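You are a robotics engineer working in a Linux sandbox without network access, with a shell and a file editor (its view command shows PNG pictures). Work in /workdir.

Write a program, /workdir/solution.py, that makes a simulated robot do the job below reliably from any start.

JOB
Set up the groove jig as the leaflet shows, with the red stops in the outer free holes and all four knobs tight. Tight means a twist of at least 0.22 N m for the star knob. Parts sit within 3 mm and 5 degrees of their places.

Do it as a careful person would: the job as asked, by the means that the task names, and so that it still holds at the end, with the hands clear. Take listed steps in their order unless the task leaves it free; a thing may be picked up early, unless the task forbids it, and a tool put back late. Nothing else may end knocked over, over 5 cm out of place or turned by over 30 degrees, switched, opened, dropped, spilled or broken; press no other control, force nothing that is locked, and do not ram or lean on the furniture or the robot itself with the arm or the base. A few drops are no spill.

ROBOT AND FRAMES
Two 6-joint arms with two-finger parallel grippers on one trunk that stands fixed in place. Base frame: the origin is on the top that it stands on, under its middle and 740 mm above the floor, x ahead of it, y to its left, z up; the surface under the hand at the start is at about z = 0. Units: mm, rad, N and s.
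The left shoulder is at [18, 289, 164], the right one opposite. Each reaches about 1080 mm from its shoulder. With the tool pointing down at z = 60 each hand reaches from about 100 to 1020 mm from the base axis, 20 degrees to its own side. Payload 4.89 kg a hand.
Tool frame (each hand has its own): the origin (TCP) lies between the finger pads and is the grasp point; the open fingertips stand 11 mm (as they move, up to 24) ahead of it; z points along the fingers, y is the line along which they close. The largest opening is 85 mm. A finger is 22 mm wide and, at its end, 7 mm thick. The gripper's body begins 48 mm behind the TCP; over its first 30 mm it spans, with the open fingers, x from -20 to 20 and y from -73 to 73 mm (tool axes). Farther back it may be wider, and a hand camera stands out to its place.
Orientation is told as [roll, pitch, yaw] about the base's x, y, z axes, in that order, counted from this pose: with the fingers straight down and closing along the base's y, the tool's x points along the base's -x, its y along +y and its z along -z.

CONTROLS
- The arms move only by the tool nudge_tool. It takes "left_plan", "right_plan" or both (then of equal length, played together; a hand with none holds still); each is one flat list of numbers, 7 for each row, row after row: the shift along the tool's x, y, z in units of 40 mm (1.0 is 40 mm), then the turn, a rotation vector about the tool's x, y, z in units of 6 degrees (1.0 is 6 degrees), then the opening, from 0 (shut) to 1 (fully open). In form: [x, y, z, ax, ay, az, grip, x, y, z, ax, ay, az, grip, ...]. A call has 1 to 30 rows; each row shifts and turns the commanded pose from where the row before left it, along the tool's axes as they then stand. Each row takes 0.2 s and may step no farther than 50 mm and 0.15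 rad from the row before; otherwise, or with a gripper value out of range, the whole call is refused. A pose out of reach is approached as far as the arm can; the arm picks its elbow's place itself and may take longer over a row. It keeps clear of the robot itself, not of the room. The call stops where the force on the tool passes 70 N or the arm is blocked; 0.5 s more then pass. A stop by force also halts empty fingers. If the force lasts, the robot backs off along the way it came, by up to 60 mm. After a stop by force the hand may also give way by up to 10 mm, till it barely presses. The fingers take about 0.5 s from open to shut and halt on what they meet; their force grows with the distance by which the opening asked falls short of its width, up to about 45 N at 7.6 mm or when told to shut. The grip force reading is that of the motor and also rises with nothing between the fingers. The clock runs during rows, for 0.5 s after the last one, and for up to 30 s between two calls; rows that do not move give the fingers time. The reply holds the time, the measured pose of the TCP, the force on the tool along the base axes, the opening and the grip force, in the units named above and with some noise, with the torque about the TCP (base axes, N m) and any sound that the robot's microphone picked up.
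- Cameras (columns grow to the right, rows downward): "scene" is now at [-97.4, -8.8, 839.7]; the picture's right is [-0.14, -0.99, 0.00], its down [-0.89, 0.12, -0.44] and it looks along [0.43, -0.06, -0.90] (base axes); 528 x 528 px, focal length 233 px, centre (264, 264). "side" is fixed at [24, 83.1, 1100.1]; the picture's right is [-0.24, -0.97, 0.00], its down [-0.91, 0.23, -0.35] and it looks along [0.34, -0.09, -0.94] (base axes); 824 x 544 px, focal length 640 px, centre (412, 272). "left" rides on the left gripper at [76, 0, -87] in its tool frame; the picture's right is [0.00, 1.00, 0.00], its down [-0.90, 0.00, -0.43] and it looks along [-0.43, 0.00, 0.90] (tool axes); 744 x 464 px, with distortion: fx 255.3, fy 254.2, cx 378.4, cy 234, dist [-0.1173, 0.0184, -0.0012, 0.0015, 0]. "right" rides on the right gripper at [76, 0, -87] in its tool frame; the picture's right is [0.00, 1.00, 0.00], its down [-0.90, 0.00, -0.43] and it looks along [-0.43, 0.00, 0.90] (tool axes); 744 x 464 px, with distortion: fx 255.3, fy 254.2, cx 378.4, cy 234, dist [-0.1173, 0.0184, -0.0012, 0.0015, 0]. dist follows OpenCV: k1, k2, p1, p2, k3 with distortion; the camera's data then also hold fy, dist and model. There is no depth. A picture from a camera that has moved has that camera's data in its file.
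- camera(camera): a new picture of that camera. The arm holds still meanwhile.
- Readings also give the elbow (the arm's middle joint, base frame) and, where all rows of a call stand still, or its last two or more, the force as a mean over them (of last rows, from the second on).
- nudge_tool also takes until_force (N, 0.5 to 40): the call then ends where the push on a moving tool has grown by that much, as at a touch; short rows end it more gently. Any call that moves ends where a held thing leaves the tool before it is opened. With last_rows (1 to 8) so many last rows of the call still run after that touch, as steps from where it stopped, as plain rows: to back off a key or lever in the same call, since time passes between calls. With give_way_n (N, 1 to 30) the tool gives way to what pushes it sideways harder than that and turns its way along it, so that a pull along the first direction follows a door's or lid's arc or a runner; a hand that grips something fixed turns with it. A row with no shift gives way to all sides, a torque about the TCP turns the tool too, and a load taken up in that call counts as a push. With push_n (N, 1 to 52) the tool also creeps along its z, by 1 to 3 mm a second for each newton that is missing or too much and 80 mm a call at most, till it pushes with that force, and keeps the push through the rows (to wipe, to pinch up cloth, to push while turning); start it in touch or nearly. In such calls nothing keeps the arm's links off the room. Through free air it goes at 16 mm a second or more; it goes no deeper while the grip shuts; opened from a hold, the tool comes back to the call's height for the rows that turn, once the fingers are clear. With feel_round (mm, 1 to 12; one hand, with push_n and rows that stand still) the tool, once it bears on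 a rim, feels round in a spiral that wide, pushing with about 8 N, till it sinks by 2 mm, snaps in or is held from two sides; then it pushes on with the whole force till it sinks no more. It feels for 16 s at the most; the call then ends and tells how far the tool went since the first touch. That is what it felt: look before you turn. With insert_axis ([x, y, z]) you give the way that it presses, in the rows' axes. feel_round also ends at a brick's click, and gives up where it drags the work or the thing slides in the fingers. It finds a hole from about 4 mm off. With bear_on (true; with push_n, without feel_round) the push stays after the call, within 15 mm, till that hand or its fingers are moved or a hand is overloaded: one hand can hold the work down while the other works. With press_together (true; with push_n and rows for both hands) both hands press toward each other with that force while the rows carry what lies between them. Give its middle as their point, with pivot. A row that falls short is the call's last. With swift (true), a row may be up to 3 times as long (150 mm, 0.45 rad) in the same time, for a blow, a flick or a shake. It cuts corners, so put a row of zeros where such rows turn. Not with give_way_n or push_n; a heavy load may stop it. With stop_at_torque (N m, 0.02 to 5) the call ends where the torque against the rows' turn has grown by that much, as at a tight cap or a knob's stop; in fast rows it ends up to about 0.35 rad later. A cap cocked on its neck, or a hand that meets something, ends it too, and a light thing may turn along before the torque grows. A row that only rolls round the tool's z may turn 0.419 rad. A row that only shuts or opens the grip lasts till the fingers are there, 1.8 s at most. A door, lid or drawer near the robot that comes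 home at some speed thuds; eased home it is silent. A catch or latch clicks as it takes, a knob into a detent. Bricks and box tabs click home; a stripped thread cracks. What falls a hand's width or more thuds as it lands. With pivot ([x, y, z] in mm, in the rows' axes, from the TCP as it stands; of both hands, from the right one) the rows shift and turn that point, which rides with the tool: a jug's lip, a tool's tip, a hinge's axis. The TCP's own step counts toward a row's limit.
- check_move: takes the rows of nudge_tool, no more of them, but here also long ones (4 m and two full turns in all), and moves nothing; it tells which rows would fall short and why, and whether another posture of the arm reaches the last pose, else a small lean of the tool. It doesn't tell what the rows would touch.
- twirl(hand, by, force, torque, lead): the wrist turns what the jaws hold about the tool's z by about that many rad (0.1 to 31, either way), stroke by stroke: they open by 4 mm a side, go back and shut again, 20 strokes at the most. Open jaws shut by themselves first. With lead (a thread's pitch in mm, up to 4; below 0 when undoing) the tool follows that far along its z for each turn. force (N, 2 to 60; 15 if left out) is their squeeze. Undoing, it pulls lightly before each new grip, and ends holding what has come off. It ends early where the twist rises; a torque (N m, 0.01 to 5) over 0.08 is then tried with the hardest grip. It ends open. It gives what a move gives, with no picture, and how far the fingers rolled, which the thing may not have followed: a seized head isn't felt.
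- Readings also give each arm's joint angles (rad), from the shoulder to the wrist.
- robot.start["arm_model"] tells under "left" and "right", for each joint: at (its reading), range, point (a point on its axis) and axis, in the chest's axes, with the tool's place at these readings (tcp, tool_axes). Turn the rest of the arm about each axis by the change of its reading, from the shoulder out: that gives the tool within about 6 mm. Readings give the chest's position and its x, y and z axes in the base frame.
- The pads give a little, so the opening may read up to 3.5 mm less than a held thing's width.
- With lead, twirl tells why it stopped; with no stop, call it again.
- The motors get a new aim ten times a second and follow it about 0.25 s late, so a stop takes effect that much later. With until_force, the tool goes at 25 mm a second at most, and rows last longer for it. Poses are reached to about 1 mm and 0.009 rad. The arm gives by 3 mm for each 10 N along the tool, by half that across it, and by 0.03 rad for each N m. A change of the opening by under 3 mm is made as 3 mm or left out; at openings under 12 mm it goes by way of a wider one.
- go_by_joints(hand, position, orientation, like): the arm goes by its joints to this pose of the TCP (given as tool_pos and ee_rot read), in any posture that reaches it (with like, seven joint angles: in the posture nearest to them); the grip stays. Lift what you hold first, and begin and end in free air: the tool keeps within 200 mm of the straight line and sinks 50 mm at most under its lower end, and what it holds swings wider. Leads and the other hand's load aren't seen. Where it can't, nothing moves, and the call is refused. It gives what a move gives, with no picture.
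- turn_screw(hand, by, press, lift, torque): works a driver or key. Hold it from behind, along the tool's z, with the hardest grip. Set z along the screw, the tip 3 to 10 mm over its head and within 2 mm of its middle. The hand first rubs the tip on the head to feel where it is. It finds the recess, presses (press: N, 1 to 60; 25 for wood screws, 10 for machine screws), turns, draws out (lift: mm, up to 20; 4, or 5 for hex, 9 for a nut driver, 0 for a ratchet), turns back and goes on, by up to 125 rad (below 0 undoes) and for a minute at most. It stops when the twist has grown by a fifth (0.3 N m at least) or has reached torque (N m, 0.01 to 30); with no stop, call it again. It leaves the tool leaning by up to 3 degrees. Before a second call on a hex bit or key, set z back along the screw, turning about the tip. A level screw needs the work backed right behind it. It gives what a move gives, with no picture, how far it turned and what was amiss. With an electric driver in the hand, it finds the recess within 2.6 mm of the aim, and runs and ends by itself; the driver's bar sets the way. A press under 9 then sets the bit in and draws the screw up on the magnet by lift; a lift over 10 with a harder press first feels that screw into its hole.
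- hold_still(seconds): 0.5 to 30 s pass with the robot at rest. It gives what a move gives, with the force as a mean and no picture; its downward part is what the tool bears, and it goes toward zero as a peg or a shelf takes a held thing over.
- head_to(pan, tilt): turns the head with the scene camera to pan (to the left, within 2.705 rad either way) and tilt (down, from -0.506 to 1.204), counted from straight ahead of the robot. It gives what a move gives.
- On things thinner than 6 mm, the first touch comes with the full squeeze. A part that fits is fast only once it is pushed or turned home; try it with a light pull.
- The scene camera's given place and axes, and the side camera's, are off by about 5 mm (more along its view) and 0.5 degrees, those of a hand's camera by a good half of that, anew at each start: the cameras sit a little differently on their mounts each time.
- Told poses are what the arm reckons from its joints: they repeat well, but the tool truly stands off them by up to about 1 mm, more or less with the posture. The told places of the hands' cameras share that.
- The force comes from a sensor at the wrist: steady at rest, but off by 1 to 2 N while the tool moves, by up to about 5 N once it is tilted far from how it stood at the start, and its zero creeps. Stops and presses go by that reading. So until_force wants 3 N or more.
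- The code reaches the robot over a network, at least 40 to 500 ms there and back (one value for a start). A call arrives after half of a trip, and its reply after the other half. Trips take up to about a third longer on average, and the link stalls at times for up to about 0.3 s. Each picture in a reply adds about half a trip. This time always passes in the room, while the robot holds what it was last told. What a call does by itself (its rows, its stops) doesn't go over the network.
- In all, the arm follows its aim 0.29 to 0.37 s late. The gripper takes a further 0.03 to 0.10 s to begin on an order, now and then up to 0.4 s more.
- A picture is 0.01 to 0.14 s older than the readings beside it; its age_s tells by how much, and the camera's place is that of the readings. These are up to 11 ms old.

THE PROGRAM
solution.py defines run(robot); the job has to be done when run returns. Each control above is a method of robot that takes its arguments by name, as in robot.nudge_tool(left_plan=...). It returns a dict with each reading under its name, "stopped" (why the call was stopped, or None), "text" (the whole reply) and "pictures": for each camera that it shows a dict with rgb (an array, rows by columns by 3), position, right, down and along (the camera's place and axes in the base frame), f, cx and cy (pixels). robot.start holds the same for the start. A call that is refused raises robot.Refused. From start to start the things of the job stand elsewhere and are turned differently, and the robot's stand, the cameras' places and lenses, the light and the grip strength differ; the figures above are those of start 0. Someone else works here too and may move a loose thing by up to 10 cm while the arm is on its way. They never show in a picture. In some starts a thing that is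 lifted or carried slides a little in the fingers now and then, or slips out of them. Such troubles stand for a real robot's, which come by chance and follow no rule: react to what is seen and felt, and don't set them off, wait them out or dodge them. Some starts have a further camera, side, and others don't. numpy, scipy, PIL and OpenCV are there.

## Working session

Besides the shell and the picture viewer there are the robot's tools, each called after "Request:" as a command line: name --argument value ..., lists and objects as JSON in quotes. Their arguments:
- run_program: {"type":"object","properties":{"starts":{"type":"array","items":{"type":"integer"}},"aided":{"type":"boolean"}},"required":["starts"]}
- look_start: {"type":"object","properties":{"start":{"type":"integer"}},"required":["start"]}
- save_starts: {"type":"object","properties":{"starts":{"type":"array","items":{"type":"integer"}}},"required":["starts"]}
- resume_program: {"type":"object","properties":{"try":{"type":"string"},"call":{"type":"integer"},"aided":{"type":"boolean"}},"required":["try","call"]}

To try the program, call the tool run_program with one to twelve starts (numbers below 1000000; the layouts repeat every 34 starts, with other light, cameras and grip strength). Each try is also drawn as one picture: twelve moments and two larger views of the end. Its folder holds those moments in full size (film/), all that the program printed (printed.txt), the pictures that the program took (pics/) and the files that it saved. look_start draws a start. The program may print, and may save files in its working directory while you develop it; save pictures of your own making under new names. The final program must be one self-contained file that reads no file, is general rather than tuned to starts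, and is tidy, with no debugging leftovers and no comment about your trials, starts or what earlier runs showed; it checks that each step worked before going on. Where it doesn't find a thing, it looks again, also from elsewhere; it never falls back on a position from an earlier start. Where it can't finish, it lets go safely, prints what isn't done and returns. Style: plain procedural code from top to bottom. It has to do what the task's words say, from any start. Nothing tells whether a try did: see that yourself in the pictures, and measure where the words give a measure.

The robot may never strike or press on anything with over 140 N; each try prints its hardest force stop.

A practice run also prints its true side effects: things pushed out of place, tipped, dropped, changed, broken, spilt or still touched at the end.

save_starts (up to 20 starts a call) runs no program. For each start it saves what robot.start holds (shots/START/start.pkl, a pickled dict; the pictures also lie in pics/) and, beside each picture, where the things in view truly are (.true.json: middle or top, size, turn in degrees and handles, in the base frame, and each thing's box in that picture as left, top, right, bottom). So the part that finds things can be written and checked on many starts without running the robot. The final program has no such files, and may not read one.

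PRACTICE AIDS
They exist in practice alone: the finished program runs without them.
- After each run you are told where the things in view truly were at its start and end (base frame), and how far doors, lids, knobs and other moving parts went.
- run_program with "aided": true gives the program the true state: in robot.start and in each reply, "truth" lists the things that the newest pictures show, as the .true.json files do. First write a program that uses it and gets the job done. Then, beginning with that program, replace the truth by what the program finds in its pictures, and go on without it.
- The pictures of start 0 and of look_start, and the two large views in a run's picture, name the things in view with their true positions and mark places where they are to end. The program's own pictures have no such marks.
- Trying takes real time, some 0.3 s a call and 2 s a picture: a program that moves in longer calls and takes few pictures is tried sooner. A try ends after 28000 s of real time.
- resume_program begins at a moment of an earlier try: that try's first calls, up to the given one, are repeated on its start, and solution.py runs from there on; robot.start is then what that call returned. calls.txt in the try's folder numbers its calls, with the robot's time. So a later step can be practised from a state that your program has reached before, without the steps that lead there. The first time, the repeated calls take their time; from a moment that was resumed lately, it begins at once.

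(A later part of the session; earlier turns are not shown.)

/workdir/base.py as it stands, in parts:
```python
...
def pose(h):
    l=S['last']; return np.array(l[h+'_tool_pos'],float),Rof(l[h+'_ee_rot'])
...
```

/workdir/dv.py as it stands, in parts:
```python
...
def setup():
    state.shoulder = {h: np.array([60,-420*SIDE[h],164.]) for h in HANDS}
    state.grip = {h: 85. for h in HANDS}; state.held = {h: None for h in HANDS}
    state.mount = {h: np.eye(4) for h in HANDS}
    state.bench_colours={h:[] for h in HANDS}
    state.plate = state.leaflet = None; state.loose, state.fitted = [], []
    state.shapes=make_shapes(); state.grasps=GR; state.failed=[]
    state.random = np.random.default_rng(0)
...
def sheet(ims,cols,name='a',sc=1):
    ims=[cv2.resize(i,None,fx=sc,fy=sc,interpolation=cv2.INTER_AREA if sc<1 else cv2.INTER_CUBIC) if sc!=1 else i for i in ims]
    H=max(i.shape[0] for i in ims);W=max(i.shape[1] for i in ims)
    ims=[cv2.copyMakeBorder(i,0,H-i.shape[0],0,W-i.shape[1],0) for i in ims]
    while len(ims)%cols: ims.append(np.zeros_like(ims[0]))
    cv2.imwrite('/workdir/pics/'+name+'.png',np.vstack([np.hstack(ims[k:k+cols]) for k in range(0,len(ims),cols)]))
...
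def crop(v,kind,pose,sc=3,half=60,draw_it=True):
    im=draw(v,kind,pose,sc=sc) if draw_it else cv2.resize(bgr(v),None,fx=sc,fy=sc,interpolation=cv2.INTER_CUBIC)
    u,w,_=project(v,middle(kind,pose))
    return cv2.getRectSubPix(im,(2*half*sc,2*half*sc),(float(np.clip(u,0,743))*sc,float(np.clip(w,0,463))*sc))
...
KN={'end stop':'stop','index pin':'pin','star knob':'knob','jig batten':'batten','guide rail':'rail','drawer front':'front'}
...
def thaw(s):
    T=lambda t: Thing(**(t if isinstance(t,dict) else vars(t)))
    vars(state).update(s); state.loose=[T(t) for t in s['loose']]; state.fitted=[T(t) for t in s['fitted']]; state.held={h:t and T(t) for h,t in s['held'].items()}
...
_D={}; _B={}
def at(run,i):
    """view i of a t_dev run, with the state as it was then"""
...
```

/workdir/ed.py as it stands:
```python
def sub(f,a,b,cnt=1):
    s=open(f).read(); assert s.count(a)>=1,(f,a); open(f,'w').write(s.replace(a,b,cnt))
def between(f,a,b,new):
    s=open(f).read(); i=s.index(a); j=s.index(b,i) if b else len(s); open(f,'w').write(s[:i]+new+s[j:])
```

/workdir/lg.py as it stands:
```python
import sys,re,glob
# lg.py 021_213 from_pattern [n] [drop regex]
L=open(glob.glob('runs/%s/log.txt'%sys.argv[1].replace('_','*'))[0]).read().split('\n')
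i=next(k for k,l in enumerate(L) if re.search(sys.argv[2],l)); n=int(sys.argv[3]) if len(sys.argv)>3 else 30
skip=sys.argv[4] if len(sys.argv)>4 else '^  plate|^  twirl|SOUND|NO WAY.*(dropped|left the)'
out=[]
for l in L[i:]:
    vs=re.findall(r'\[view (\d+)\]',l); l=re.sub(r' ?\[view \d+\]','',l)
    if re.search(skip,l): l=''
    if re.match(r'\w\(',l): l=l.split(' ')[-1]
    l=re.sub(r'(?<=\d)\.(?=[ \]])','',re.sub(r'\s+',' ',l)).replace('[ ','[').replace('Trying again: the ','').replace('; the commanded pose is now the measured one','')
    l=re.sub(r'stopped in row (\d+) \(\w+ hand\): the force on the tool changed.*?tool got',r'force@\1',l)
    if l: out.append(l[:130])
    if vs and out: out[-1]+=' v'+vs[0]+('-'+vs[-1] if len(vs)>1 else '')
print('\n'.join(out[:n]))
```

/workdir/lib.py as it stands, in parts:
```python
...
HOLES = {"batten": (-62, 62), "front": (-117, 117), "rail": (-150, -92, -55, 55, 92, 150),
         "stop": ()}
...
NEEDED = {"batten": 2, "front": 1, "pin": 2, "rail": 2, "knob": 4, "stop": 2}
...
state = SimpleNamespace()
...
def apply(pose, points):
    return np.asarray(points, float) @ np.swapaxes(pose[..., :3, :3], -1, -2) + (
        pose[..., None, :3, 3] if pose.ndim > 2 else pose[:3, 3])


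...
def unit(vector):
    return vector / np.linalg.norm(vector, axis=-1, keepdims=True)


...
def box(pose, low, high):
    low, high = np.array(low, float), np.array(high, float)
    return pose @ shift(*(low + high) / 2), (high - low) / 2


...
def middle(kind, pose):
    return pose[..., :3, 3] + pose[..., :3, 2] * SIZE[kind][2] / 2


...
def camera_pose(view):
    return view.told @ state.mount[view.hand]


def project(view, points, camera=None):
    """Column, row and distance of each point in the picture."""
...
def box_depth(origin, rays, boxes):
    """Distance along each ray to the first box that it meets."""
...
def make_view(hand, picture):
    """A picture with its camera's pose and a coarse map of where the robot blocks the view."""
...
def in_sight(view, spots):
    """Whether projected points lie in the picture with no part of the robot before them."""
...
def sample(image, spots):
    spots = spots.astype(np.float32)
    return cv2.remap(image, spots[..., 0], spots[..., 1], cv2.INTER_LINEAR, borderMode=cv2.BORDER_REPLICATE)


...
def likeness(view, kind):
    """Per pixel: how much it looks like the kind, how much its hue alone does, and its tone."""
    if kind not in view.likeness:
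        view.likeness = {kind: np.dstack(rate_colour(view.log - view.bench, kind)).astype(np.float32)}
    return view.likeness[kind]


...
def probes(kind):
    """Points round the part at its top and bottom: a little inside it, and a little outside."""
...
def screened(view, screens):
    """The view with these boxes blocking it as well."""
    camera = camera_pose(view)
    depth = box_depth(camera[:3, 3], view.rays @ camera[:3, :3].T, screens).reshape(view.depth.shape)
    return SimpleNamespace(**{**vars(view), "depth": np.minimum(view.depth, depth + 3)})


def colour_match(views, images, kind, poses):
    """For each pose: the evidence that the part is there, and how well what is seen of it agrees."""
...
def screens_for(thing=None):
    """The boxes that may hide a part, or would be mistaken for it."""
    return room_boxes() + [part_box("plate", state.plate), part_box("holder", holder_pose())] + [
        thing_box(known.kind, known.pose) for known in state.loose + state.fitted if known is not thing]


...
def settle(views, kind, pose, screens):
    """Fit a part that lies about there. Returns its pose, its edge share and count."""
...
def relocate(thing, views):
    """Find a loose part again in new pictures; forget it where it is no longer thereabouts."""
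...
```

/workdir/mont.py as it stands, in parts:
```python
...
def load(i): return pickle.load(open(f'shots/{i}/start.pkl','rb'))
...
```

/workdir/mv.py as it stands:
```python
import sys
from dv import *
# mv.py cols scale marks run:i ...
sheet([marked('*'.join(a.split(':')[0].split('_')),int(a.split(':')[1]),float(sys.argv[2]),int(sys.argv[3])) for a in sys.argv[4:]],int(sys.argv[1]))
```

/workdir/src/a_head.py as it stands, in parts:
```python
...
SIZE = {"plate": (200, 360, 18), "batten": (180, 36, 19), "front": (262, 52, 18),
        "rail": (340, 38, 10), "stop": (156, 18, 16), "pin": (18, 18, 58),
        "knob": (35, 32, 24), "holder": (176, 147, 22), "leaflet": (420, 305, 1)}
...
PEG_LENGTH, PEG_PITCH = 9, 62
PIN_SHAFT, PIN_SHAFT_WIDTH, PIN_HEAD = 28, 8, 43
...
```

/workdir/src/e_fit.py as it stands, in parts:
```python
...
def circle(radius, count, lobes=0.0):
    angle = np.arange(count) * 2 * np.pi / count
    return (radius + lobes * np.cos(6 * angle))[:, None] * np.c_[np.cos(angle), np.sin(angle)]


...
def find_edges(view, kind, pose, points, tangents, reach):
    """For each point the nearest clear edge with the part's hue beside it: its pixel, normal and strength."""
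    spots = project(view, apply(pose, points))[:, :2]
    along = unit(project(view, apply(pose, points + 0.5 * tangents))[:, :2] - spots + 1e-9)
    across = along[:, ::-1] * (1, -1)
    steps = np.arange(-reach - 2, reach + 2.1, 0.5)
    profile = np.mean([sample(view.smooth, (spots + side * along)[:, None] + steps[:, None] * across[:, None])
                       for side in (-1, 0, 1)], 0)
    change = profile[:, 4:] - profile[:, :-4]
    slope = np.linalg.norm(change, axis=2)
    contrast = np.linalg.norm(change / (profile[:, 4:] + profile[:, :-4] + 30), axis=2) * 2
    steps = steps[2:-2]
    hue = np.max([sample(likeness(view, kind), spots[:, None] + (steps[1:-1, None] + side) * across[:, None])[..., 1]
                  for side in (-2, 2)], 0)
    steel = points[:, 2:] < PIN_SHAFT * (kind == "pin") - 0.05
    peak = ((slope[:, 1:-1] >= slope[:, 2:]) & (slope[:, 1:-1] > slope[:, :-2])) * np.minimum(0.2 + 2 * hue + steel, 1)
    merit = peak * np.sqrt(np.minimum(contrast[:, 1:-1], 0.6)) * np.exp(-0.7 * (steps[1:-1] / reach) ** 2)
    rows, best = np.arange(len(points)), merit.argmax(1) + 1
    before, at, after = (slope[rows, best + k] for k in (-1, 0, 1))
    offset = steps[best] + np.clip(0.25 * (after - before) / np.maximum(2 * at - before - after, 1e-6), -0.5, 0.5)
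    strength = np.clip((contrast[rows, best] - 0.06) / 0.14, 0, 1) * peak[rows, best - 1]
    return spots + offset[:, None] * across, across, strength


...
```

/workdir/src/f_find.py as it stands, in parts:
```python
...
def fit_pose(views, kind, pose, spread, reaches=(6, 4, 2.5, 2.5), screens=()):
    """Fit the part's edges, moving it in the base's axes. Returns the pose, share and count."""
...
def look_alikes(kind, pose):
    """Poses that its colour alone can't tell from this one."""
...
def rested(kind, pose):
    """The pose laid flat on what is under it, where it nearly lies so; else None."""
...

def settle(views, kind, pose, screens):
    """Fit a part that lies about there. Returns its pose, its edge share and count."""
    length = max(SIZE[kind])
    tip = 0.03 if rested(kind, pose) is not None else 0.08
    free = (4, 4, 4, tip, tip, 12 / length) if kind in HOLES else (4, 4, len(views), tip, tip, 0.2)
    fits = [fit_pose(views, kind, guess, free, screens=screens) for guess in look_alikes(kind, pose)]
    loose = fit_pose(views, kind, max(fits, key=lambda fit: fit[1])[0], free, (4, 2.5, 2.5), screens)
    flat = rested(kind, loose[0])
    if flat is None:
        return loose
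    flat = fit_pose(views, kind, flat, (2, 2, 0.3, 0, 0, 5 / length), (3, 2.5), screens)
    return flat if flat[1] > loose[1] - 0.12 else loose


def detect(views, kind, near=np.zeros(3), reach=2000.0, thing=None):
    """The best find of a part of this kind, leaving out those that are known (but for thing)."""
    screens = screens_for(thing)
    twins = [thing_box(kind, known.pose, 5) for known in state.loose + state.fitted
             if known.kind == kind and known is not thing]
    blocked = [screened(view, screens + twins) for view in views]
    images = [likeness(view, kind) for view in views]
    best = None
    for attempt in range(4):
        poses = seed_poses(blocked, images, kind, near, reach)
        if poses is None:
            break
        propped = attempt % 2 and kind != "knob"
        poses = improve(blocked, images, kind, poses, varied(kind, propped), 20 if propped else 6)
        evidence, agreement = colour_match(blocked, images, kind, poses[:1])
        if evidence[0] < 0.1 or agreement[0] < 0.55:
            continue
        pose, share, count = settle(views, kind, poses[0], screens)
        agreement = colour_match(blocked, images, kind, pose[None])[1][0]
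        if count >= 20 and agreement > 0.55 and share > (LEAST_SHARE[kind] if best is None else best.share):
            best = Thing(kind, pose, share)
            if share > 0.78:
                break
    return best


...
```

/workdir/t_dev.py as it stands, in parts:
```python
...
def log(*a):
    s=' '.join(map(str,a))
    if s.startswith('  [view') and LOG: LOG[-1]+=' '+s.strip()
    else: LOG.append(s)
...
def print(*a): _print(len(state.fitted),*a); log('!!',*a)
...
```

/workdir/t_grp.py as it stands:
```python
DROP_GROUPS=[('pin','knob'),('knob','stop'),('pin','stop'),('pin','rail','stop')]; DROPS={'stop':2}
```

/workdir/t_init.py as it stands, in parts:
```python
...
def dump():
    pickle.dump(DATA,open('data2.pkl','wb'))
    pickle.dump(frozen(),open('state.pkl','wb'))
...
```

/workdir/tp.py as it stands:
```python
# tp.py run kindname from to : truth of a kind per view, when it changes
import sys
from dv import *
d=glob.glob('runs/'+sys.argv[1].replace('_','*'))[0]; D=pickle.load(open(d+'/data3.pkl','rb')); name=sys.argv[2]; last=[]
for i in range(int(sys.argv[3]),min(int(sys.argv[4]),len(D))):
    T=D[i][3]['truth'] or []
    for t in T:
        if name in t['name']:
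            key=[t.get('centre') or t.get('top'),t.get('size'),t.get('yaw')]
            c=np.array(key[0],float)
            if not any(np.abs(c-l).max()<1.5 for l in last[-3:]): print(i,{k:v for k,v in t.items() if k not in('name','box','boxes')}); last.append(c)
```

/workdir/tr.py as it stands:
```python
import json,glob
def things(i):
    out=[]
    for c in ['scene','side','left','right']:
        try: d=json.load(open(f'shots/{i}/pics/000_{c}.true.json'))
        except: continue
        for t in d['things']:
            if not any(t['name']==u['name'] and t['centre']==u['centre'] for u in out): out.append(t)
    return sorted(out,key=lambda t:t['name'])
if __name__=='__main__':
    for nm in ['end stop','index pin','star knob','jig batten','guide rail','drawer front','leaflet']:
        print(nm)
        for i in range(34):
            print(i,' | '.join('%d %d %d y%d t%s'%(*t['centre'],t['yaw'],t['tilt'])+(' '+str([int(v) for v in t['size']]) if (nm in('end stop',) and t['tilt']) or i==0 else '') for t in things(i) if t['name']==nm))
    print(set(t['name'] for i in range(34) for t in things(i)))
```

```bash
cd /workdir
ls runs | grep 022 | tr '\n' ' '; python3 lg.py 022_257 'batten t=' 14; for r in 258 261 263 265 268; do echo == $r; python3 lg.py 022_$r 'stop t=' 400 | grep -B7 "seated" | grep -v "^--" | tail -16 | cut -c1-100; done
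```

```text
022_start249 022_start255 022_start256 022_start257 022_start258 022_start261 022_start262 022_start263 022_start265 022_start267 022_start268 022_start271 # 55 batten t=77 real=188 v17-18
pick batten left [173 144 1] 0.97 [0.7 -0.5 -0.9] 0.022 tilt 0.0 cost 0.29
 grasp 36.0 [0.6 0.5 -0 ] [-0.2, 0.1, -0.3] v19
 held 0.94 0.94 [0.09 0.05 -1.03] [-0 -0.005 0.004] v20
 held 0.96 0.96 [0.56 -0.25 0.82] [0 0 -0.001]
 lower None [0.7 0.5 0.9] [-1.6 -0.1 0.3 0.01 0.13 0.01]
 seat stopped in row 7 (le [0.4 0.1 0.1] [-0.8 -0.3 0.4 0.05 -0.15 0.02] v21-22
 seated 0.76 114 [0.71 0.09 0.08] [0.8 0.7]
# 83 batten t=144 real=239
SEARCH batten v23-26
b(211,-378,10|1.00|1.00)
SEARCH batten v27-30
b(211,-377,9|1.00|1.00)
SEARCH batten v31-34
== 258
 grasp 18.0 [-0 0.1 0.8] [0.2, 1.8, 1.2] v126
 held 0.87 0.87 [0.41 -0.46 -0.8 ] [0.001 -0.004 -0 ] v127
 held 0.95 0.95 [-0.14 0.11 0.02] [-0 -0.006 0.001]
 lower None [-0.2 0.5 3.4] [-6.1 0.2 9.2 0.09 -0.09 0.07]
 lower None [0.1 -0.1 0 ] [-2.1 -1.8 0.3 0.01 0.15 -0.04]
 seat stopped in row 6 (le [-0 -0.1 -0.7] [-0.2 1.8 1.2 -0.29 -0.02 0.01] v128-129
 seated 0.9 98 [-0.01 -0.18 -0.95] [1 1]
 lower None [0.5 -0.2 1.3] [-0.1 0 2.7 0 0.42 -0.05] v150
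 held 0.94 0.94 [0.03 0.11 -0.08] [0 0.001 -0.001]
 lower None [-0 -0.3 2.1] [-2.9 1 5.7 -0.07 0.71 0 ]
 lower None [-0.2 -0.3 1.5] [-2 1.1 2.5 -0.07 0.69 -0.04] v151
 held 0.94 0.94 [-0.14 -0.08 -0.35] [0 0.006 -0 ]
 lower None [1.1 -0.1 0.8] [1.1 0.8 2.3 -0.06 0.14 0.05]
 seat stopped in row 7 (le [1.3 -0.5 0.9] [1.7 3.3 -0.2 -0.45 -0.1 0.17] v152-153
 seated 0.76 84 [-0.48 -0.23 4.91] [5.1 4.8] v154-155
 seated 0.74 81 [0.01 -0.46 0.97] [1.2 1 ]
== 261
s(416,-20,54|1.00|0.88) v177-178
pick stop right [417 -20 46] 0.82 [-0.9 0.5 0.9] 0.051 tilt 0.0 cost 0.85
 grasp 17.9 [-0.1 -0.1 -0.2] [-0.6, -1.1, 0.3] v179
 held 0.96 0.96 [-0.11 -0.08 0.82] [0 -0.003 -0 ] v180
 held 0.93 0.93 [0.17 -0.25 0.14] [0 0.002 0.001]
 lower None [-0.3 -0.5 0.7] [-0.2 -0.8 0.3 0.13 -0.02 0 ]
 seat stopped in row 7 (ri [0.4 0.2 -0.8] [-0.5 -0.9 0 0.12 -0.2 0 ] v181-182
 seated 0.81 83 [0.41 0.31 -0.36] [0.5 0.8]
!! stop does not lie as it was thought to. v202-203
pick stop left [344 -59 67] 0.87 [0.1 1.1 -0.7] 0.121 tilt 0.13 cost 1.2
 grasp 18.2 [0.9 0.4 0.6] [-0.9, 0.2, 0.3] v204
 held 0.92 0.92 [0.04 -0.57 -0.35] [0 0.001 0.003] v205
 held 0.97 0.97 [0.01 0.39 -0.36] [-0.001 -0.001 0.003]
 lower None [0.1 -0.7 -0.4] [0.1 -1 -0.1 0.01 0.02 0.06]
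 seat stopped in row 6 (le [0.3 -0.8 -0.2] [-1.1 0.4 0.6 -0.05 -0.13 0.03] v206-207
 seated 0.88 85 [0.18 -0.67 -1.05] [1.2 1.3]
== 263
 held 0.89 0.89 [0.34 0.19 0.24] [-0.001 0.002 0.002]
 lower None [0.2 -0.3 5.5] [-3.6 1.2 15.1 0.04 0.14 -0.02]
 lower None [0.4 -0.6 5.5] [-3.9 1.4 15.5 0.04 0.12 -0.03] v136
 held 0.89 0.89 [-0.04 -0.11 -0.14] [0 0.001 -0.001]
 lower None [-1.2 -0.9 -0.5] [-2.7 0.4 1 0 0.15 -0.01]
 seat stopped in row 6 (le [-1.2 -0.6 0.2] [-0.6 0.4 1.4 -0.06 0.02 -0.02] v137-138
 seated 0.9 99 [0.17 -0.17 -0.62] [0.8 0.8]
 lower None [0.4 -0.2 0.8] [0.3 0 3.3 -0.01 0.35 0 ] v192
 held 0.98 0.98 [-0.01 0.03 -0.03] [-0 0.003 0 ]
 lower None [-0.1 -0.1 2 ] [0.4 0 6.2 -0.04 0.62 0.06]
 lower None [-0.1 -0.2 1.5] [0.2 0.9 4.2 -0.02 0.56 0.02] v193
 held 1.0 1.0 [-0.32 0.2 -0.35] [0 0.009 -0.001]
 lower None [0.2 0 0.4] [1.4 -0.1 1.5 0.02 0.15 0.03]
 seat stopped in row 7 (ri [0.8 -0.3 -1 ] [4.5 0.6 0.8 -0.01 0.23 0.06] v194-195
 seated 0.84 87 [-0.18 -0 4.64] [4.5 4.8] v196-197
 seated 0.66 73 [-0.31 -0.11 1.39] [1.3 1.6]
== 265
 held 0.97 0.97 [-0.07 -0.02 0.07] [-0 0.001 -0.001]
 lower None [1 -0.8 6.8] [-2.5 2.5 20.1 0.02 0.37 0.02]
 lower None [1 -0.9 6.5] [-2.8 0.5 17.4 -0.01 -0.47 0.01] v188
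 held 0.97 0.97 [0.05 0.4 -0.09] [-0.001 0.003 -0.001]
 lower None [1 -0.3 1.2] [2.9 0.8 4.7 -0.06 -0.07 0.02]
 lower None [1.1 -0 1 ] [3.1 -1.1 3.1 -0.06 -0.03 0.12]
 seat stopped in row 6 (le [1.8 -0.3 3.1] [4.2 -0.6 1.6 0.09 0.25 -0.02] v189-190
 seated 0.66 70 [-0.06 -0.58 3.46] [3.6 3.5] v191-192
 seated 0.72 78 [-0.78 -0.66 0.97] [1.4 1.4]
== 268
pick stop left [426 63 46] 0.95 [-0.3 0.1 0.4] 0.014 tilt 0.04 cost 0.82
 grasp 18.0 [0.1 0 0.5] [-0.3, 0.9, 1.4] v138
 held 0.9 0.9 [-0.42 -0.1 -0.09] [0 -0.007 -0.002] v139
 held 0.85 0.85 [-0.03 -0.09 -0.1 ] [0 -0.002 -0 ]
 lower None [0.5 -0.4 -0.2] [0.8 0.1 -0.1 -0.02 -0.01 -0.03]
 seat stopped in row 6 (le [0.6 -0.4 0.2] [-0.3 0.7 1.4 -0.15 -0.11 -0.02] v140-141
 seated 0.96 68 [0.04 0.12 0.33] [0.4 0.3]
 lower None [1 -0.5 1 ] [0.2 -0.2 3.7 0.06 0.48 -0.02] v174
 held 0.97 0.97 [0.06 -0.32 -0.05] [0.001 0.002 -0.002]
 lower None [0.4 -0.6 1.8] [-3.3 0.4 6.9 -0.05 0.81 0.02]
 lower None [0.2 -0.7 1.2] [-2.4 0.4 3.9 0.01 0.69 -0.08] v175
 held 0.97 0.97 [0.02 0.01 -0.37] [0 0.009 -0.001]
 lower None [1.4 -0.7 0.9] [3.4 -0.4 2.1 0.04 0.06 0.01]
 seat stopped in row 6 (ri [1.8 -0.8 2 ] [3.4 -0.9 -1.7 0.2 0.19 -0.03] v176-177
 seated 0.75 82 [-0.12 -1.18 4.37] [4.8 4.3] v178-179
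 seated 0.69 75 [0 -1.12 1.5 ] [2.1 1.7]
```

```bash
cd /workdir && python3 lg.py 022_258 'stop t=' 400 | tail -32 | head -24 | cut -c1-110; python3 tp.py 022_258 stop 140 160 | cut -c1-150; python3 mv.py 3 0.8 0 022_258:150 022_258:152 022_258:153 022_268:175 022_268:176 022_268:178
```

```text
!! stop slipped out of the right hand.
SEARCH stop v132-135
s(436,-143,8|1.00|0.94) v136-137
pick stop right [436 -143 -0] 0.95 [-0.5 0.2 -0 ] 0.0 tilt 0.0 cost 0.83
 grasp 18.0 [0.2 -0.3 -0 ] [-0.4, -0.3, 0.0]
DROP stop [416 -80 111] plate [395 74]
!! stop slipped out of the right hand.
SEARCH stop v138-141
s(432,-149,9|-0.00|0.76) v142-143
pick stop right [435 -156 9] 0.78 [0.8 0.2 -0 ] 0.001 tilt 0.17 cost 0.86
 grasp 16.0 [0.8 0.7 -0.2] [-0.6, -0.3, 0.9] v144
 held 0.86 0.86 [-0.43 -0.13 0.34] [0.001 0.001 0.002] v145
 held 0.88 0.88 [-0.01 0.14 0.28] [-0 -0 -0] v146
 offered 0.97 34 [-1 -1 0.3] 0.002
 grasp 18.0 [1.1 0.8 1 ] [-0.8, 0.8, 0.0] v147
 held 0.91 0.91 [0.44 -0.1 0.54] [0 -0 0] v148
 held 0.94 0.94 [-0.01 -0.01 -0.09] [0 0 -0.001]
 lower None [0.4 -0.1 2.1] [0.3 1.2 4.8 0.01 0.23 -0.02]
 lower None [0.5 -0.1 1.7] [0.7 0.5 3 -0.03 0.43 -0.03] v149
 held 0.94 0.94 [0.15 0.02 0.02] [0 0.002 -0.001]
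 lower None [0.4 -0.2 1.6] [-0.2 0.9 4 0.01 0.39 0 ]
 lower None [0.5 -0.2 1.3] [-0.1 0 2.7 0 0.42 -0.05] v150
 held 0.94 0.94 [0.03 0.11 -0.08] [0 0.001 -0.001]
 lower None [-0 -0.3 2.1] [-2.9 1 5.7 -0.07 0.71 0 ]
140 {'centre': [434.0, -153.0, 9.0], 'size': [18.0, 156.0, 25.0], 'yaw': -75.0, 'tilt': 90, 'foot_top_z': [0.0, 18.0]}
140 {'centre': [396.0, 166.0, 50.0], 'size': [18.0, 156.0, 25.0], 'yaw': -90.0, 'tilt': 0, 'foot_top_z': [38.0, 63.0]}
144 {'centre': [434.0, -153.0, 64.0], 'size': [18.0, 156.0, 25.0], 'yaw': -26.0, 'tilt': 90, 'foot_top_z': [55.0, 73.0]}
145 {'centre': [400.0, -74.0, 373.0], 'size': [18.0, 156.0, 25.0], 'yaw': -105.0, 'tilt': 43, 'foot_top_z': [330.0, 415.0]}
147 {'centre': [394.0, -19.0, 92.0], 'size': [18.0, 156.0, 25.0], 'yaw': -90.0, 'tilt': 0, 'foot_top_z': [79.0, 104.0]}
147 {'centre': [396.0, 166.0, 50.0], 'size': [18.0, 156.0, 25.0], 'yaw': -90.0, 'tilt': 0, 'foot_top_z': [38.0, 63.0]}
148 {'centre': [396.0, -18.0, 67.0], 'size': [18.0, 156.0, 25.0], 'yaw': -90.0, 'tilt': 0, 'foot_top_z': [55.0, 80.0]}
151 {'centre': [398.0, -18.0, 65.0], 'size': [18.0, 156.0, 25.0], 'yaw': -90.0, 'tilt': 1, 'foot_top_z': [52.0, 79.0]}
152 {'centre': [397.0, -18.0, 55.0], 'size': [18.0, 156.0, 25.0], 'yaw': -90.0, 'tilt': 3, 'foot_top_z': [38.0, 72.0]}
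152 {'centre': [396.0, 166.0, 50.0], 'size': [18.0, 156.0, 25.0], 'yaw': -90.0, 'tilt': 0, 'foot_top_z': [38.0, 63.0]}
```

View /workdir/pics/a.png

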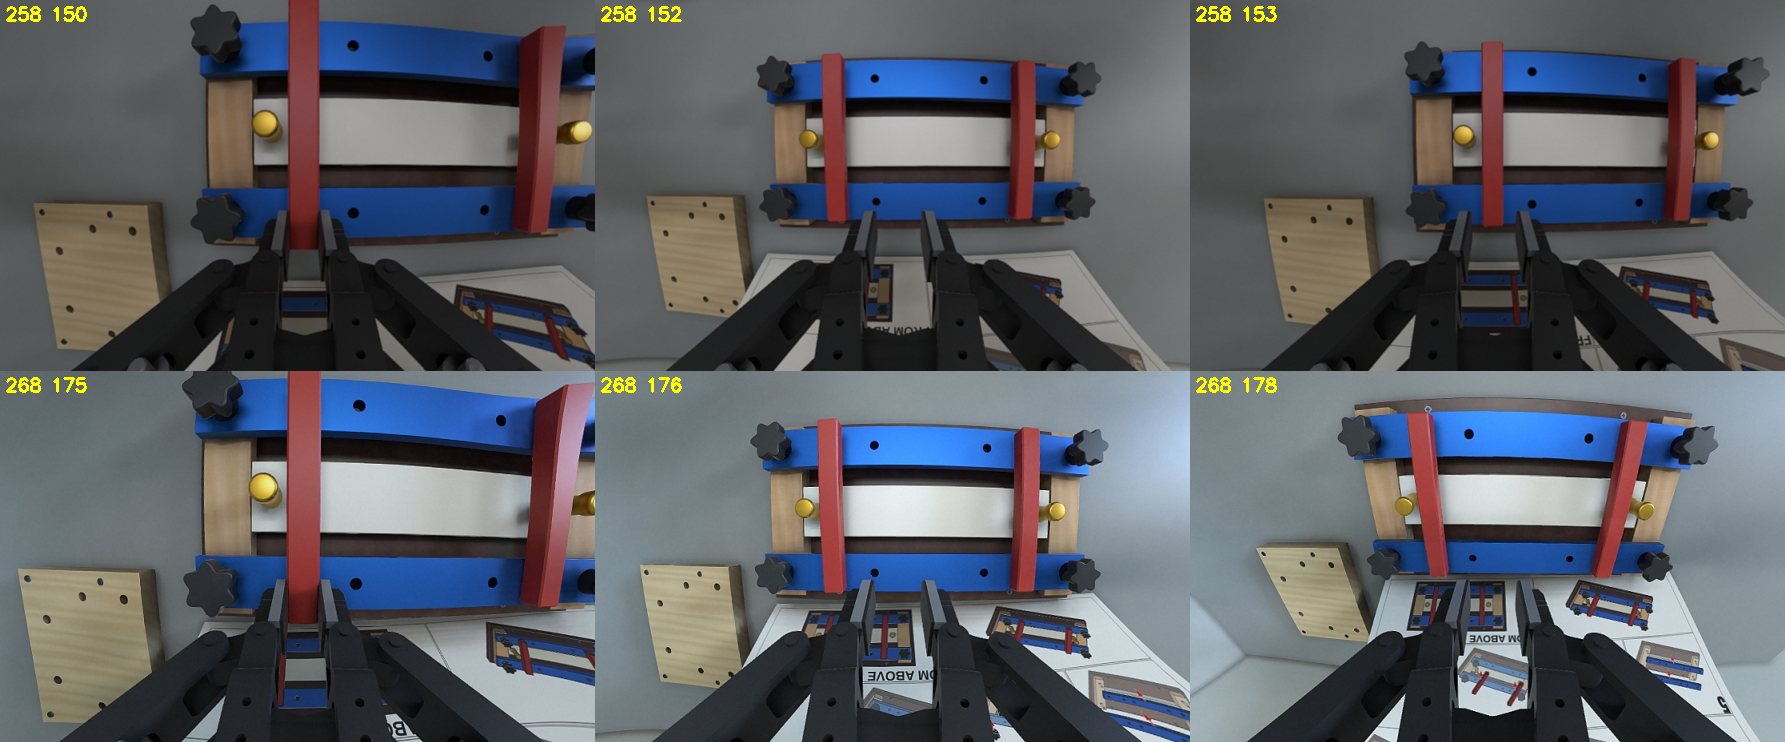

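```bash
cd /workdir && cat > mkset.py <<'E'
# gathers the view pairs taken before picks, with the truth, into sets/<kind>.pkl
import sys,dv
from dv import *
os.makedirs('sets',exist_ok=True); S={k:[] for k in NEEDED}; NAME={v:k for k,v in KN.items()}
for d in sorted(glob.glob('/workdir/runs/02[1-9]_*/data3.pkl')):
    d=os.path.dirname(d); r=os.path.basename(d)
    try: D=pickle.load(open(d+'/data3.pkl','rb'))
    except Exception: print('bad',r); continue
    dv._D[d]=D; L=open(d+'/log.txt').read().split('\n'); seen=[]
    for a,b in zip(L,L[1:]):
        ids=[int(x) for x in re.findall(r'\[view (\d+)\]',a)][-2:]
        if not b.startswith('pick') or len(ids)<2: continue
        kind=b.split()[1]; T=[t for i in ids for t in D[i][3]['truth'] or [] if t['name']==NAME[kind]]
        tool=np.array(D[ids[1]][3][D[ids[1]][1]+'_tool_pos'])-(0,0,55)
        T=[t for t in T if np.linalg.norm(t['centre']-tool)<100]
        if not T: continue
        t=min(T,key=lambda t:np.linalg.norm(t['centre']-tool)); key=(kind,tuple(t['centre']))
        if seen.count(key)>=2: continue
        seen.append(key); at(r,ids[0])
        S[kind].append((r[:3]+'_'+r[-3:]+':%d'%ids[0],[D[i] for i in ids],dv._B[d],t))
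    dv._D.clear()
for k in S: pickle.dump(S[k],open('sets/%s.pkl'%k,'wb')); print(k,len(S[k]))
E
cat > ev_pick.py <<'E'
import sys,time
from dv import *
def case(c):
    name,pair,B,t=c; V=[]
    for tag,h,pic,rep,st in pair:
        setup(); thaw(pickle.loads(st)); state.reply=rep; state.bench_colours={h:list(x) for h,x in B.items()}; V.append(make_view(h,pic))
    return V
def bbox_mid(kind,p):
    return middle(kind,p)-4.5*p[:3,2]*(kind=='stop')
if __name__=='__main__':
    kind=sys.argv[1]; S=pickle.load(open('sets/%s.pkl'%kind,'rb')); bad=0; ims=[]; t0=time.time(); n=0
    for c in S:
        t=c[3]; odd=t.get('tilt',0)>2 or len(sys.argv)>2
        if not odd: continue
        V=case(c); n+=1
        th=min((x for x in state.loose if x.kind==kind),key=lambda x:np.linalg.norm(middle(kind,x.pose)-t['centre']))
        relocate(th,V); tl=np.degrees(np.arccos(np.clip(th.pose[2,2],-1,1))); e=bbox_mid(kind,th.pose)-t['centre']; dt=abs(tl-t.get('tilt',0))
        if kind in('batten','front','rail'): dt=min(dt,abs(180-tl-t.get('tilt',0)))
        if th not in state.loose or dt>9 or np.linalg.norm(e)>4.5:
            bad+=1; print(c[0],t['centre'],t.get('tilt'),'->',e.round(),round(tl),round(th.share,2),th in state.loose,flush=True)
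            half=90 if kind in HOLES else 45; sc=1 if kind in HOLES else 2
            ims.append(np.vstack([crop(V[0],kind,th.pose,sc,half,0),crop(V[1],kind,th.pose,sc,half,0),crop(V[1],kind,th.pose,sc,half,1)]))
    print(kind,'bad',bad,'of',n,'%.0fs'%(time.time()-t0))
    if ims: sheet(ims[:16],8,'e_'+kind)
E
python3 mkset.py && (python3 ev_pick.py stop > o1.txt 2>&1 & python3 ev_pick.py knob > o2.txt 2>&1; wait; cat o1.txt o2.txt)
```

```text
bad 022_start267
batten 52
front 25
pin 64
rail 51
knob 66
stop 50
022_255:148 [382.0, -356.0, 13.0] 180 -> [ -0.   0. -10.] 0 0.94 True
022_255:150 [382.0, -356.0, 13.0] 180 -> [ -1.   0. -10.] 0 0.84 True
022_258:136 [436.0, -142.0, 13.0] 180 -> [ -1.  -0. -10.] 0 0.95 True
022_261:177 [416.0, -20.0, 59.0] 180 -> [-0.  0. -8.] 0 0.83 True
022_265:212 [188.0, 16.0, 9.0] 90 -> [ 9. -3. -9.] 16 0.85 True
022_265:253 [396.0, 115.0, 55.0] 3 -> [ 3.  3. 13.] 0 0.49 True
022_265:255 [396.0, 115.0, 55.0] 3 -> [ 0.  3. 17.] 12 0.45 True
stop bad 7 of 28 22s
022_256:119 [509.0, -326.0, 36.0] 71 -> [ 0. -1.  1.] 66 0.57 False
022_256:125 [509.0, -326.0, 36.0] 71 -> [ 0. -1.  1.] 66 0.63 False
knob bad 2 of 9 17s
```

View /workdir/pics/e_stop.png

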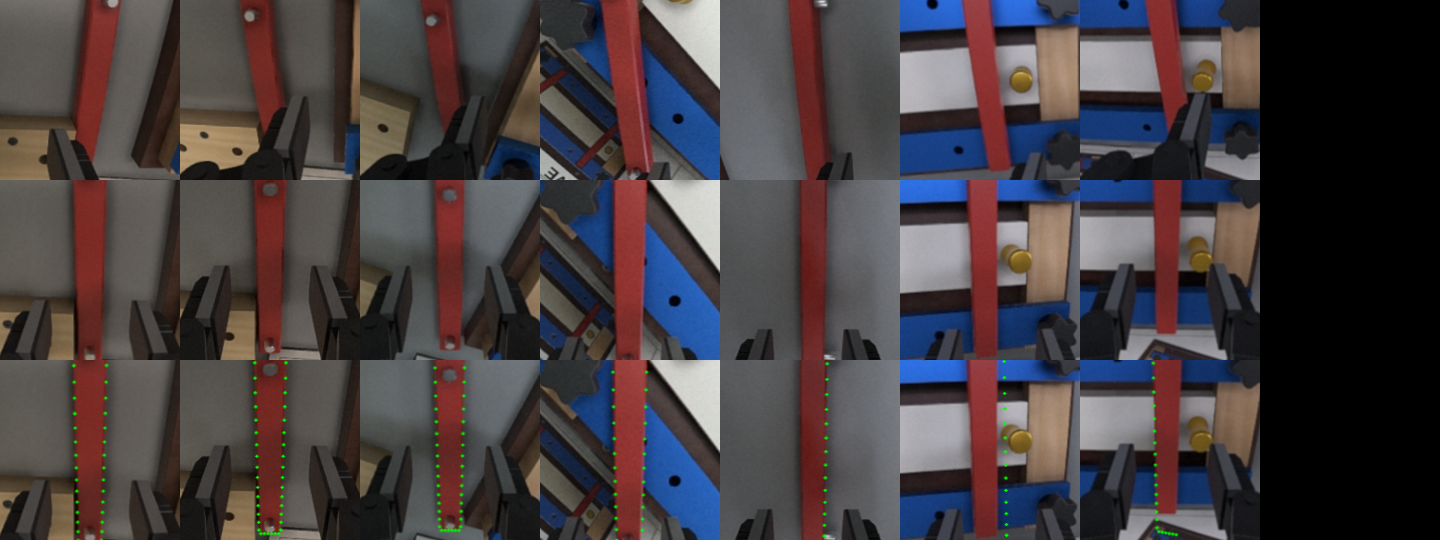

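View /workdir/pics/e_knob.png

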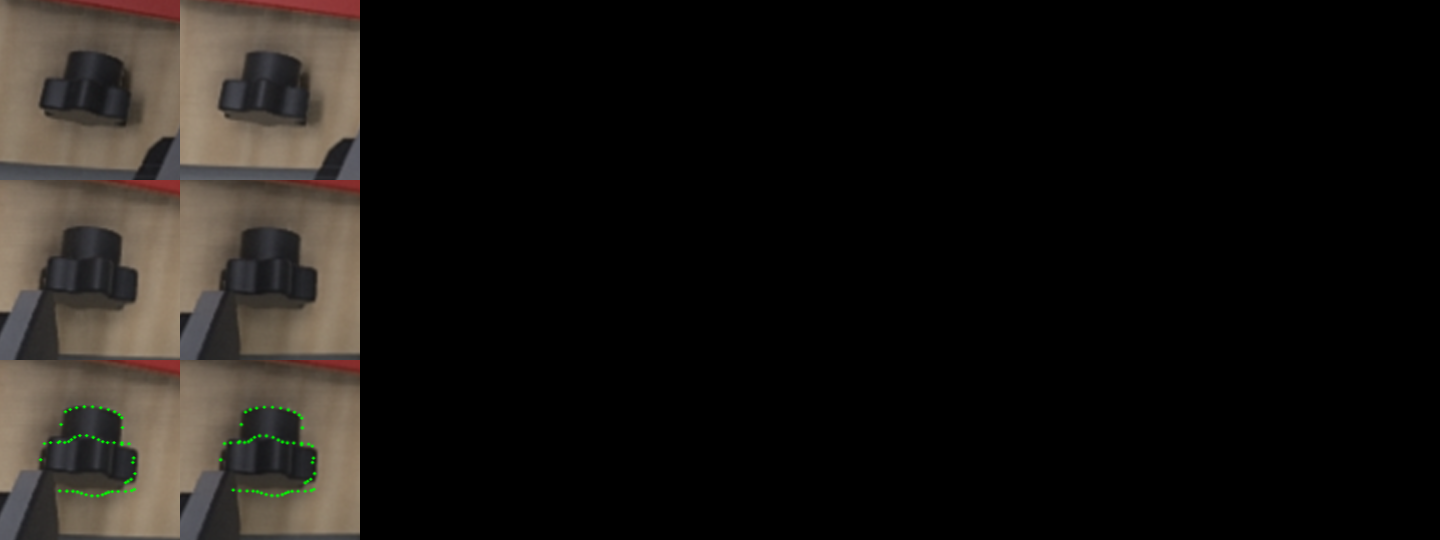

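```bash
cd /workdir && cat > c2.py <<'E'
from ev_pick import *
S=pickle.load(open('sets/knob.pkl','rb'))
c=[c for c in S if c[0]=='022_256:119'][0]; V=case(c); t=c[3]; kind='knob'
th=min((x for x in state.loose if x.kind==kind),key=lambda x:np.linalg.norm(middle(kind,x.pose)-t['centre']))
sc=screens_for(th); pose,share,count=settle(V,kind,th.pose,sc); print(share,count,middle(kind,pose))
for v in V:
    im=likeness(v,kind); print(colour_match([screened(v,sc)],[im],kind,pose[None]))
    sp=project(v,apply(pose,probes(kind).reshape(-1,3))); val=sample(im,sp[None]).reshape(2,2,12,3)
    print(in_sight(screened(v,sc),sp).reshape(4,12)*1); print(val[0,:,:,0].round(1)); print(val[1,:,:,1].round(1))
E
python3 c2.py
```

```text
0.46296528 52 [ 509.43703999 -326.37149247   36.87583898]
(array([0.85660791]), array([0.99715386]))
[[1 1 1 1 1 1 1 1 1 1 1 1]
 [1 1 1 1 1 1 1 1 1 1 1 1]
 [1 1 1 1 1 1 1 1 0 0 0 1]
 [1 1 1 1 1 1 1 1 1 1 1 1]]
[[1. 1. 1. 1. 1. 1. 1. 1. 1. 1. 1. 1.]
 [1. 1. 1. 1. 1. 1. 1. 1. 1. 1. 1. 1.]]
[[0.5 0.5 0.4 0.4 0.5 0.6 0.6 0.6 1.  1.  1.  0.6]
 [0.2 0.3 1.  1.  1.  0.3 0.4 0.2 0.1 0.4 0.4 0.5]]
(array([0.5689054]), array([0.95968825]))
[[1 1 1 1 1 1 1 1 1 1 1 1]
 [1 1 1 1 1 1 1 1 1 1 1 1]
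 [1 1 1 1 1 1 1 1 0 0 0 1]
 [1 1 1 1 1 0 0 0 0 1 1 1]]
[[1. 1. 1. 1. 1. 1. 1. 1. 1. 1. 1. 1.]
 [1. 1. 1. 1. 1. 1. 1. 1. 1. 1. 1. 1.]]
[[0.3 0.2 0.5 0.5 0.4 0.4 0.6 0.6 0.4 1.  1.  0.7]
 [0.4 0.5 0.3 1.  1.  1.  1.  1.  1.  0.2 0.2 0.3]]
```

```bash
cd /workdir && python3 - <<'E'
import pickle,collections
for k in('knob','stop','pin','batten'):
    S=pickle.load(open('sets/%s.pkl'%k,'rb'))
    print(k,sorted(collections.Counter((c[3].get('tilt'),int(c[3]['centre'][2])) for c in S).items()))
S=pickle.load(open('sets/knob.pkl','rb')); print([(c[3]['size'],c[3]['foot_top_z']) for c in S if c[3].get('tilt',0)>50][:3])
E
for r in 249 256 271; do python3 tp.py 022_$r knob 0 400 | awk '/tilt.: (6|7|8|9|1[0-9])[0-9]/' | cut -c1-140| head -5; done
```

```text
knob [((0, 12), 54), ((0, 48), 1), ((0, 59), 2), ((65, 15), 1), ((66, 15), 2), ((71, 36), 2), ((90, 16), 1), ((92, 52), 1), ((180, 12), 2)]
stop [((0, 13), 3), ((0, 26), 15), ((0, 50), 1), ((0, 59), 2), ((2, 50), 1), ((3, 55), 2), ((4, 39), 1), ((7, 55), 2), ((17, 72), 2), ((83, 52), 1), ((84, 53), 2), ((90, 9), 7), ((90, 56), 7), ((180, 13), 3), ((180, 59), 1)]
pin [((0, 29), 27), ((86, 25), 4), ((87, 25), 2), ((89, 26), 2), ((90, 9), 14), ((90, 27), 3), ((90, 45), 4), ((90, 46), 1), ((95, 27), 2), ((180, 29), 2), ((180, 65), 3)]
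batten [((0, 10), 42), ((0, 28), 5), ((12, 23), 1), ((90, 18), 1), ((90, 36), 2), ((180, 28), 1)]
[([36.0, 33.0, 24.0], [11.0, 60.0]), ([36.0, 33.0, 24.0], [11.0, 60.0]), ([36.0, 33.0, 24.0], [28.0, 76.0])]
106 {'centre': [509.0, -326.0, 36.0], 'size': [36.0, 33.0, 24.0], 'yaw': 169.0, 'tilt': 71, 'foot_top_z': [11.0, 60.0]}
107 {'centre': [509.0, -326.0, 36.0], 'size': [36.0, 33.0, 24.0], 'yaw': 169.0, 'tilt': 71, 'foot_top_z': [11.0, 60.0]}
108 {'centre': [509.0, -326.0, 36.0], 'size': [36.0, 33.0, 24.0], 'yaw': 169.0, 'tilt': 71, 'foot_top_z': [11.0, 60.0]}
109 {'centre': [509.0, -326.0, 36.0], 'size': [36.0, 33.0, 24.0], 'yaw': 169.0, 'tilt': 71, 'foot_top_z': [11.0, 60.0]}
110 {'centre': [509.0, -326.0, 36.0], 'size': [36.0, 33.0, 24.0], 'yaw': 169.0, 'tilt': 71, 'foot_top_z': [11.0, 60.0]}
72 {'centre': [354.0, -455.0, 15.0], 'size': [36.0, 33.0, 24.0], 'yaw': 71.0, 'tilt': 66, 'foot_top_z': [-5.0, 35.0]}
73 {'centre': [354.0, -455.0, 15.0], 'size': [36.0, 33.0, 24.0], 'yaw': 71.0, 'tilt': 66, 'foot_top_z': [-5.0, 35.0]}
74 {'centre': [354.0, -455.0, 15.0], 'size': [36.0, 33.0, 24.0], 'yaw': 71.0, 'tilt': 66, 'foot_top_z': [-5.0, 35.0]}
75 {'centre': [354.0, -455.0, 15.0], 'size': [36.0, 33.0, 24.0], 'yaw': 71.0, 'tilt': 66, 'foot_top_z': [-5.0, 35.0]}
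76 {'centre': [354.0, -455.0, 15.0], 'size': [36.0, 33.0, 24.0], 'yaw': 71.0, 'tilt': 66, 'foot_top_z': [-5.0, 35.0]}Traceback (most recent call last):
  File "/workdir/tp.py", line 4, in <module>
    d=glob.glob('runs/'+sys.argv[1].replace('_','*'))[0]; D=pickle.load(open(d+'/data3.pkl','rb')); name=sys.argv[2]; last=[]
                                                                        ~~~~^^^^^^^^^^^^^^^^^^^^^
FileNotFoundError: [Errno 2] No such file or directory: 'runs/022_start249/data3.pkl'
Traceback (most recent call last):
  File "/workdir/tp.py", line 11, in <module>
    if not any(np.abs(c-l).max()<1.5 for l in last[-3:]): print(i,{k:v for k,v in t.items() if k not in('name','box','boxes')}); last.append(c)
                                                          ~~~~~^^^^^^^^^^^^^^^^^^^^^^^^^^^^^^^^^^^^^^^^^^^^^^^^^^^^^^^^^^^^^^^^
BrokenPipeError: [Errno 32] Broken pipe
```

```bash
cd /workdir && cat > c1.py <<'E'
from ed import *
H,G,F,I,J='src/a_head.py','src/h_grasp.py','src/f_find.py','src/i_handle.py','src/j_job.py'
sub('src/e_fit.py','''    steel = points[:, 2:] < PIN_SHAFT * (kind == "pin") - 0.05
''','''    steel = points[:, 2:] < PIN_SHAFT * (kind == "pin") - 0.05
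''')
between(F,"def settle(","def detect(",'''def peg_match(views, pose):
    """How well the pictures agree with where a stop's pegs would show as steel before its red body (-1 to 1)."""
    half = SIZE["stop"][2] / 2
    spots = apply(pose, [(x + along, y, z + half) for x in (-PEG_PITCH, PEG_PITCH) for along in (-1.5, 1.5)
                         for reach in (half + 2, half + 6) for y, z in circle(reach, 4)])
    body = [box(pose, (-75, -7, 2), (75, 7, 14))]
    votes = []
    for view in views:
        eye, pixels = camera_pose(view)[:3, 3], project(view, spots)
        rays = unit(spots - eye)
        pegs = [box_depth(eye, rays, [box(pose, (x - r, -r, -PEG_LENGTH), (x + r, r, 0)) for x in (-PEG_PITCH, PEG_PITCH)])
                for r in (2.5, 4)]
        depth = box_depth(eye, rays, body)
        telling = in_sight(view, pixels) & np.isfinite(depth) & ((pegs[0] < depth) == (pegs[1] < depth))
        red = sample(likeness(view, "stop"), pixels[None])[0, :, 0]
        votes += list(np.where(pegs[0] < depth, 1 - red, red)[telling] - 1)
    return sum(votes) / 8


def settle(views, kind, pose, screens):
    """Fit a part that lies about there. Returns its pose, its edge share and count."""
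    def merit(fit):
        pose, share, count = fit
        if kind == "stop":
            return count * (1 - 0.5 / max(share, 0.01)) / 60 + 0.3 * peg_match(views, pose)
        return share

    length = max(SIZE[kind])
    tip = 0.03 if kind != "knob" and rested(kind, pose) is not None else 0.08
    free = (4, 4, 4, tip, tip, 12 / length) if kind in HOLES else (4, 4, len(views), tip, tip, 0.2)
    best = max((fit_pose(views, kind, guess, free, screens=screens) for guess in look_alikes(kind, pose)), key=merit)
    loose = fit_pose(views, kind, best[0], free, (4, 2.5, 2.5), screens)
    flat = rested(kind, loose[0])
    if flat is None:
        return loose
    flat = fit_pose(views, kind, flat, (2, 2, 0.3, 0, 0, 5 / length), (3, 2.5), screens)
    return flat if flat[1] > loose[1] - 0.12 else loose


''')
E
python3 c1.py && ./mk.sh t_dev.py t_grp.py t_drop.py && (python3 ev_pick.py stop all > o1.txt 2>&1 & python3 ev_pick.py knob all > o2.txt 2>&1; wait; cat o1.txt o2.txt)
```

```text
022_263:108 [546.0, -286.0, 26.0] 0 -> [ 1. -3. -2.] 12 0.91 True
022_263:166 [229.0, 59.0, 13.0] 0 -> [ 4. -1.  2.] 90 0.74 True
022_265:253 [396.0, 115.0, 55.0] 3 -> [ 3.  3. 13.] 0 0.49 True
022_265:255 [396.0, 115.0, 55.0] 3 -> [ 0.  3. 17.] 12 0.45 True
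stop bad 4 of 50 41s
022_256:125 [509.0, -326.0, 36.0] 71 -> [ 0. -1.  1.] 66 0.63 False
knob bad 1 of 66 76s
```

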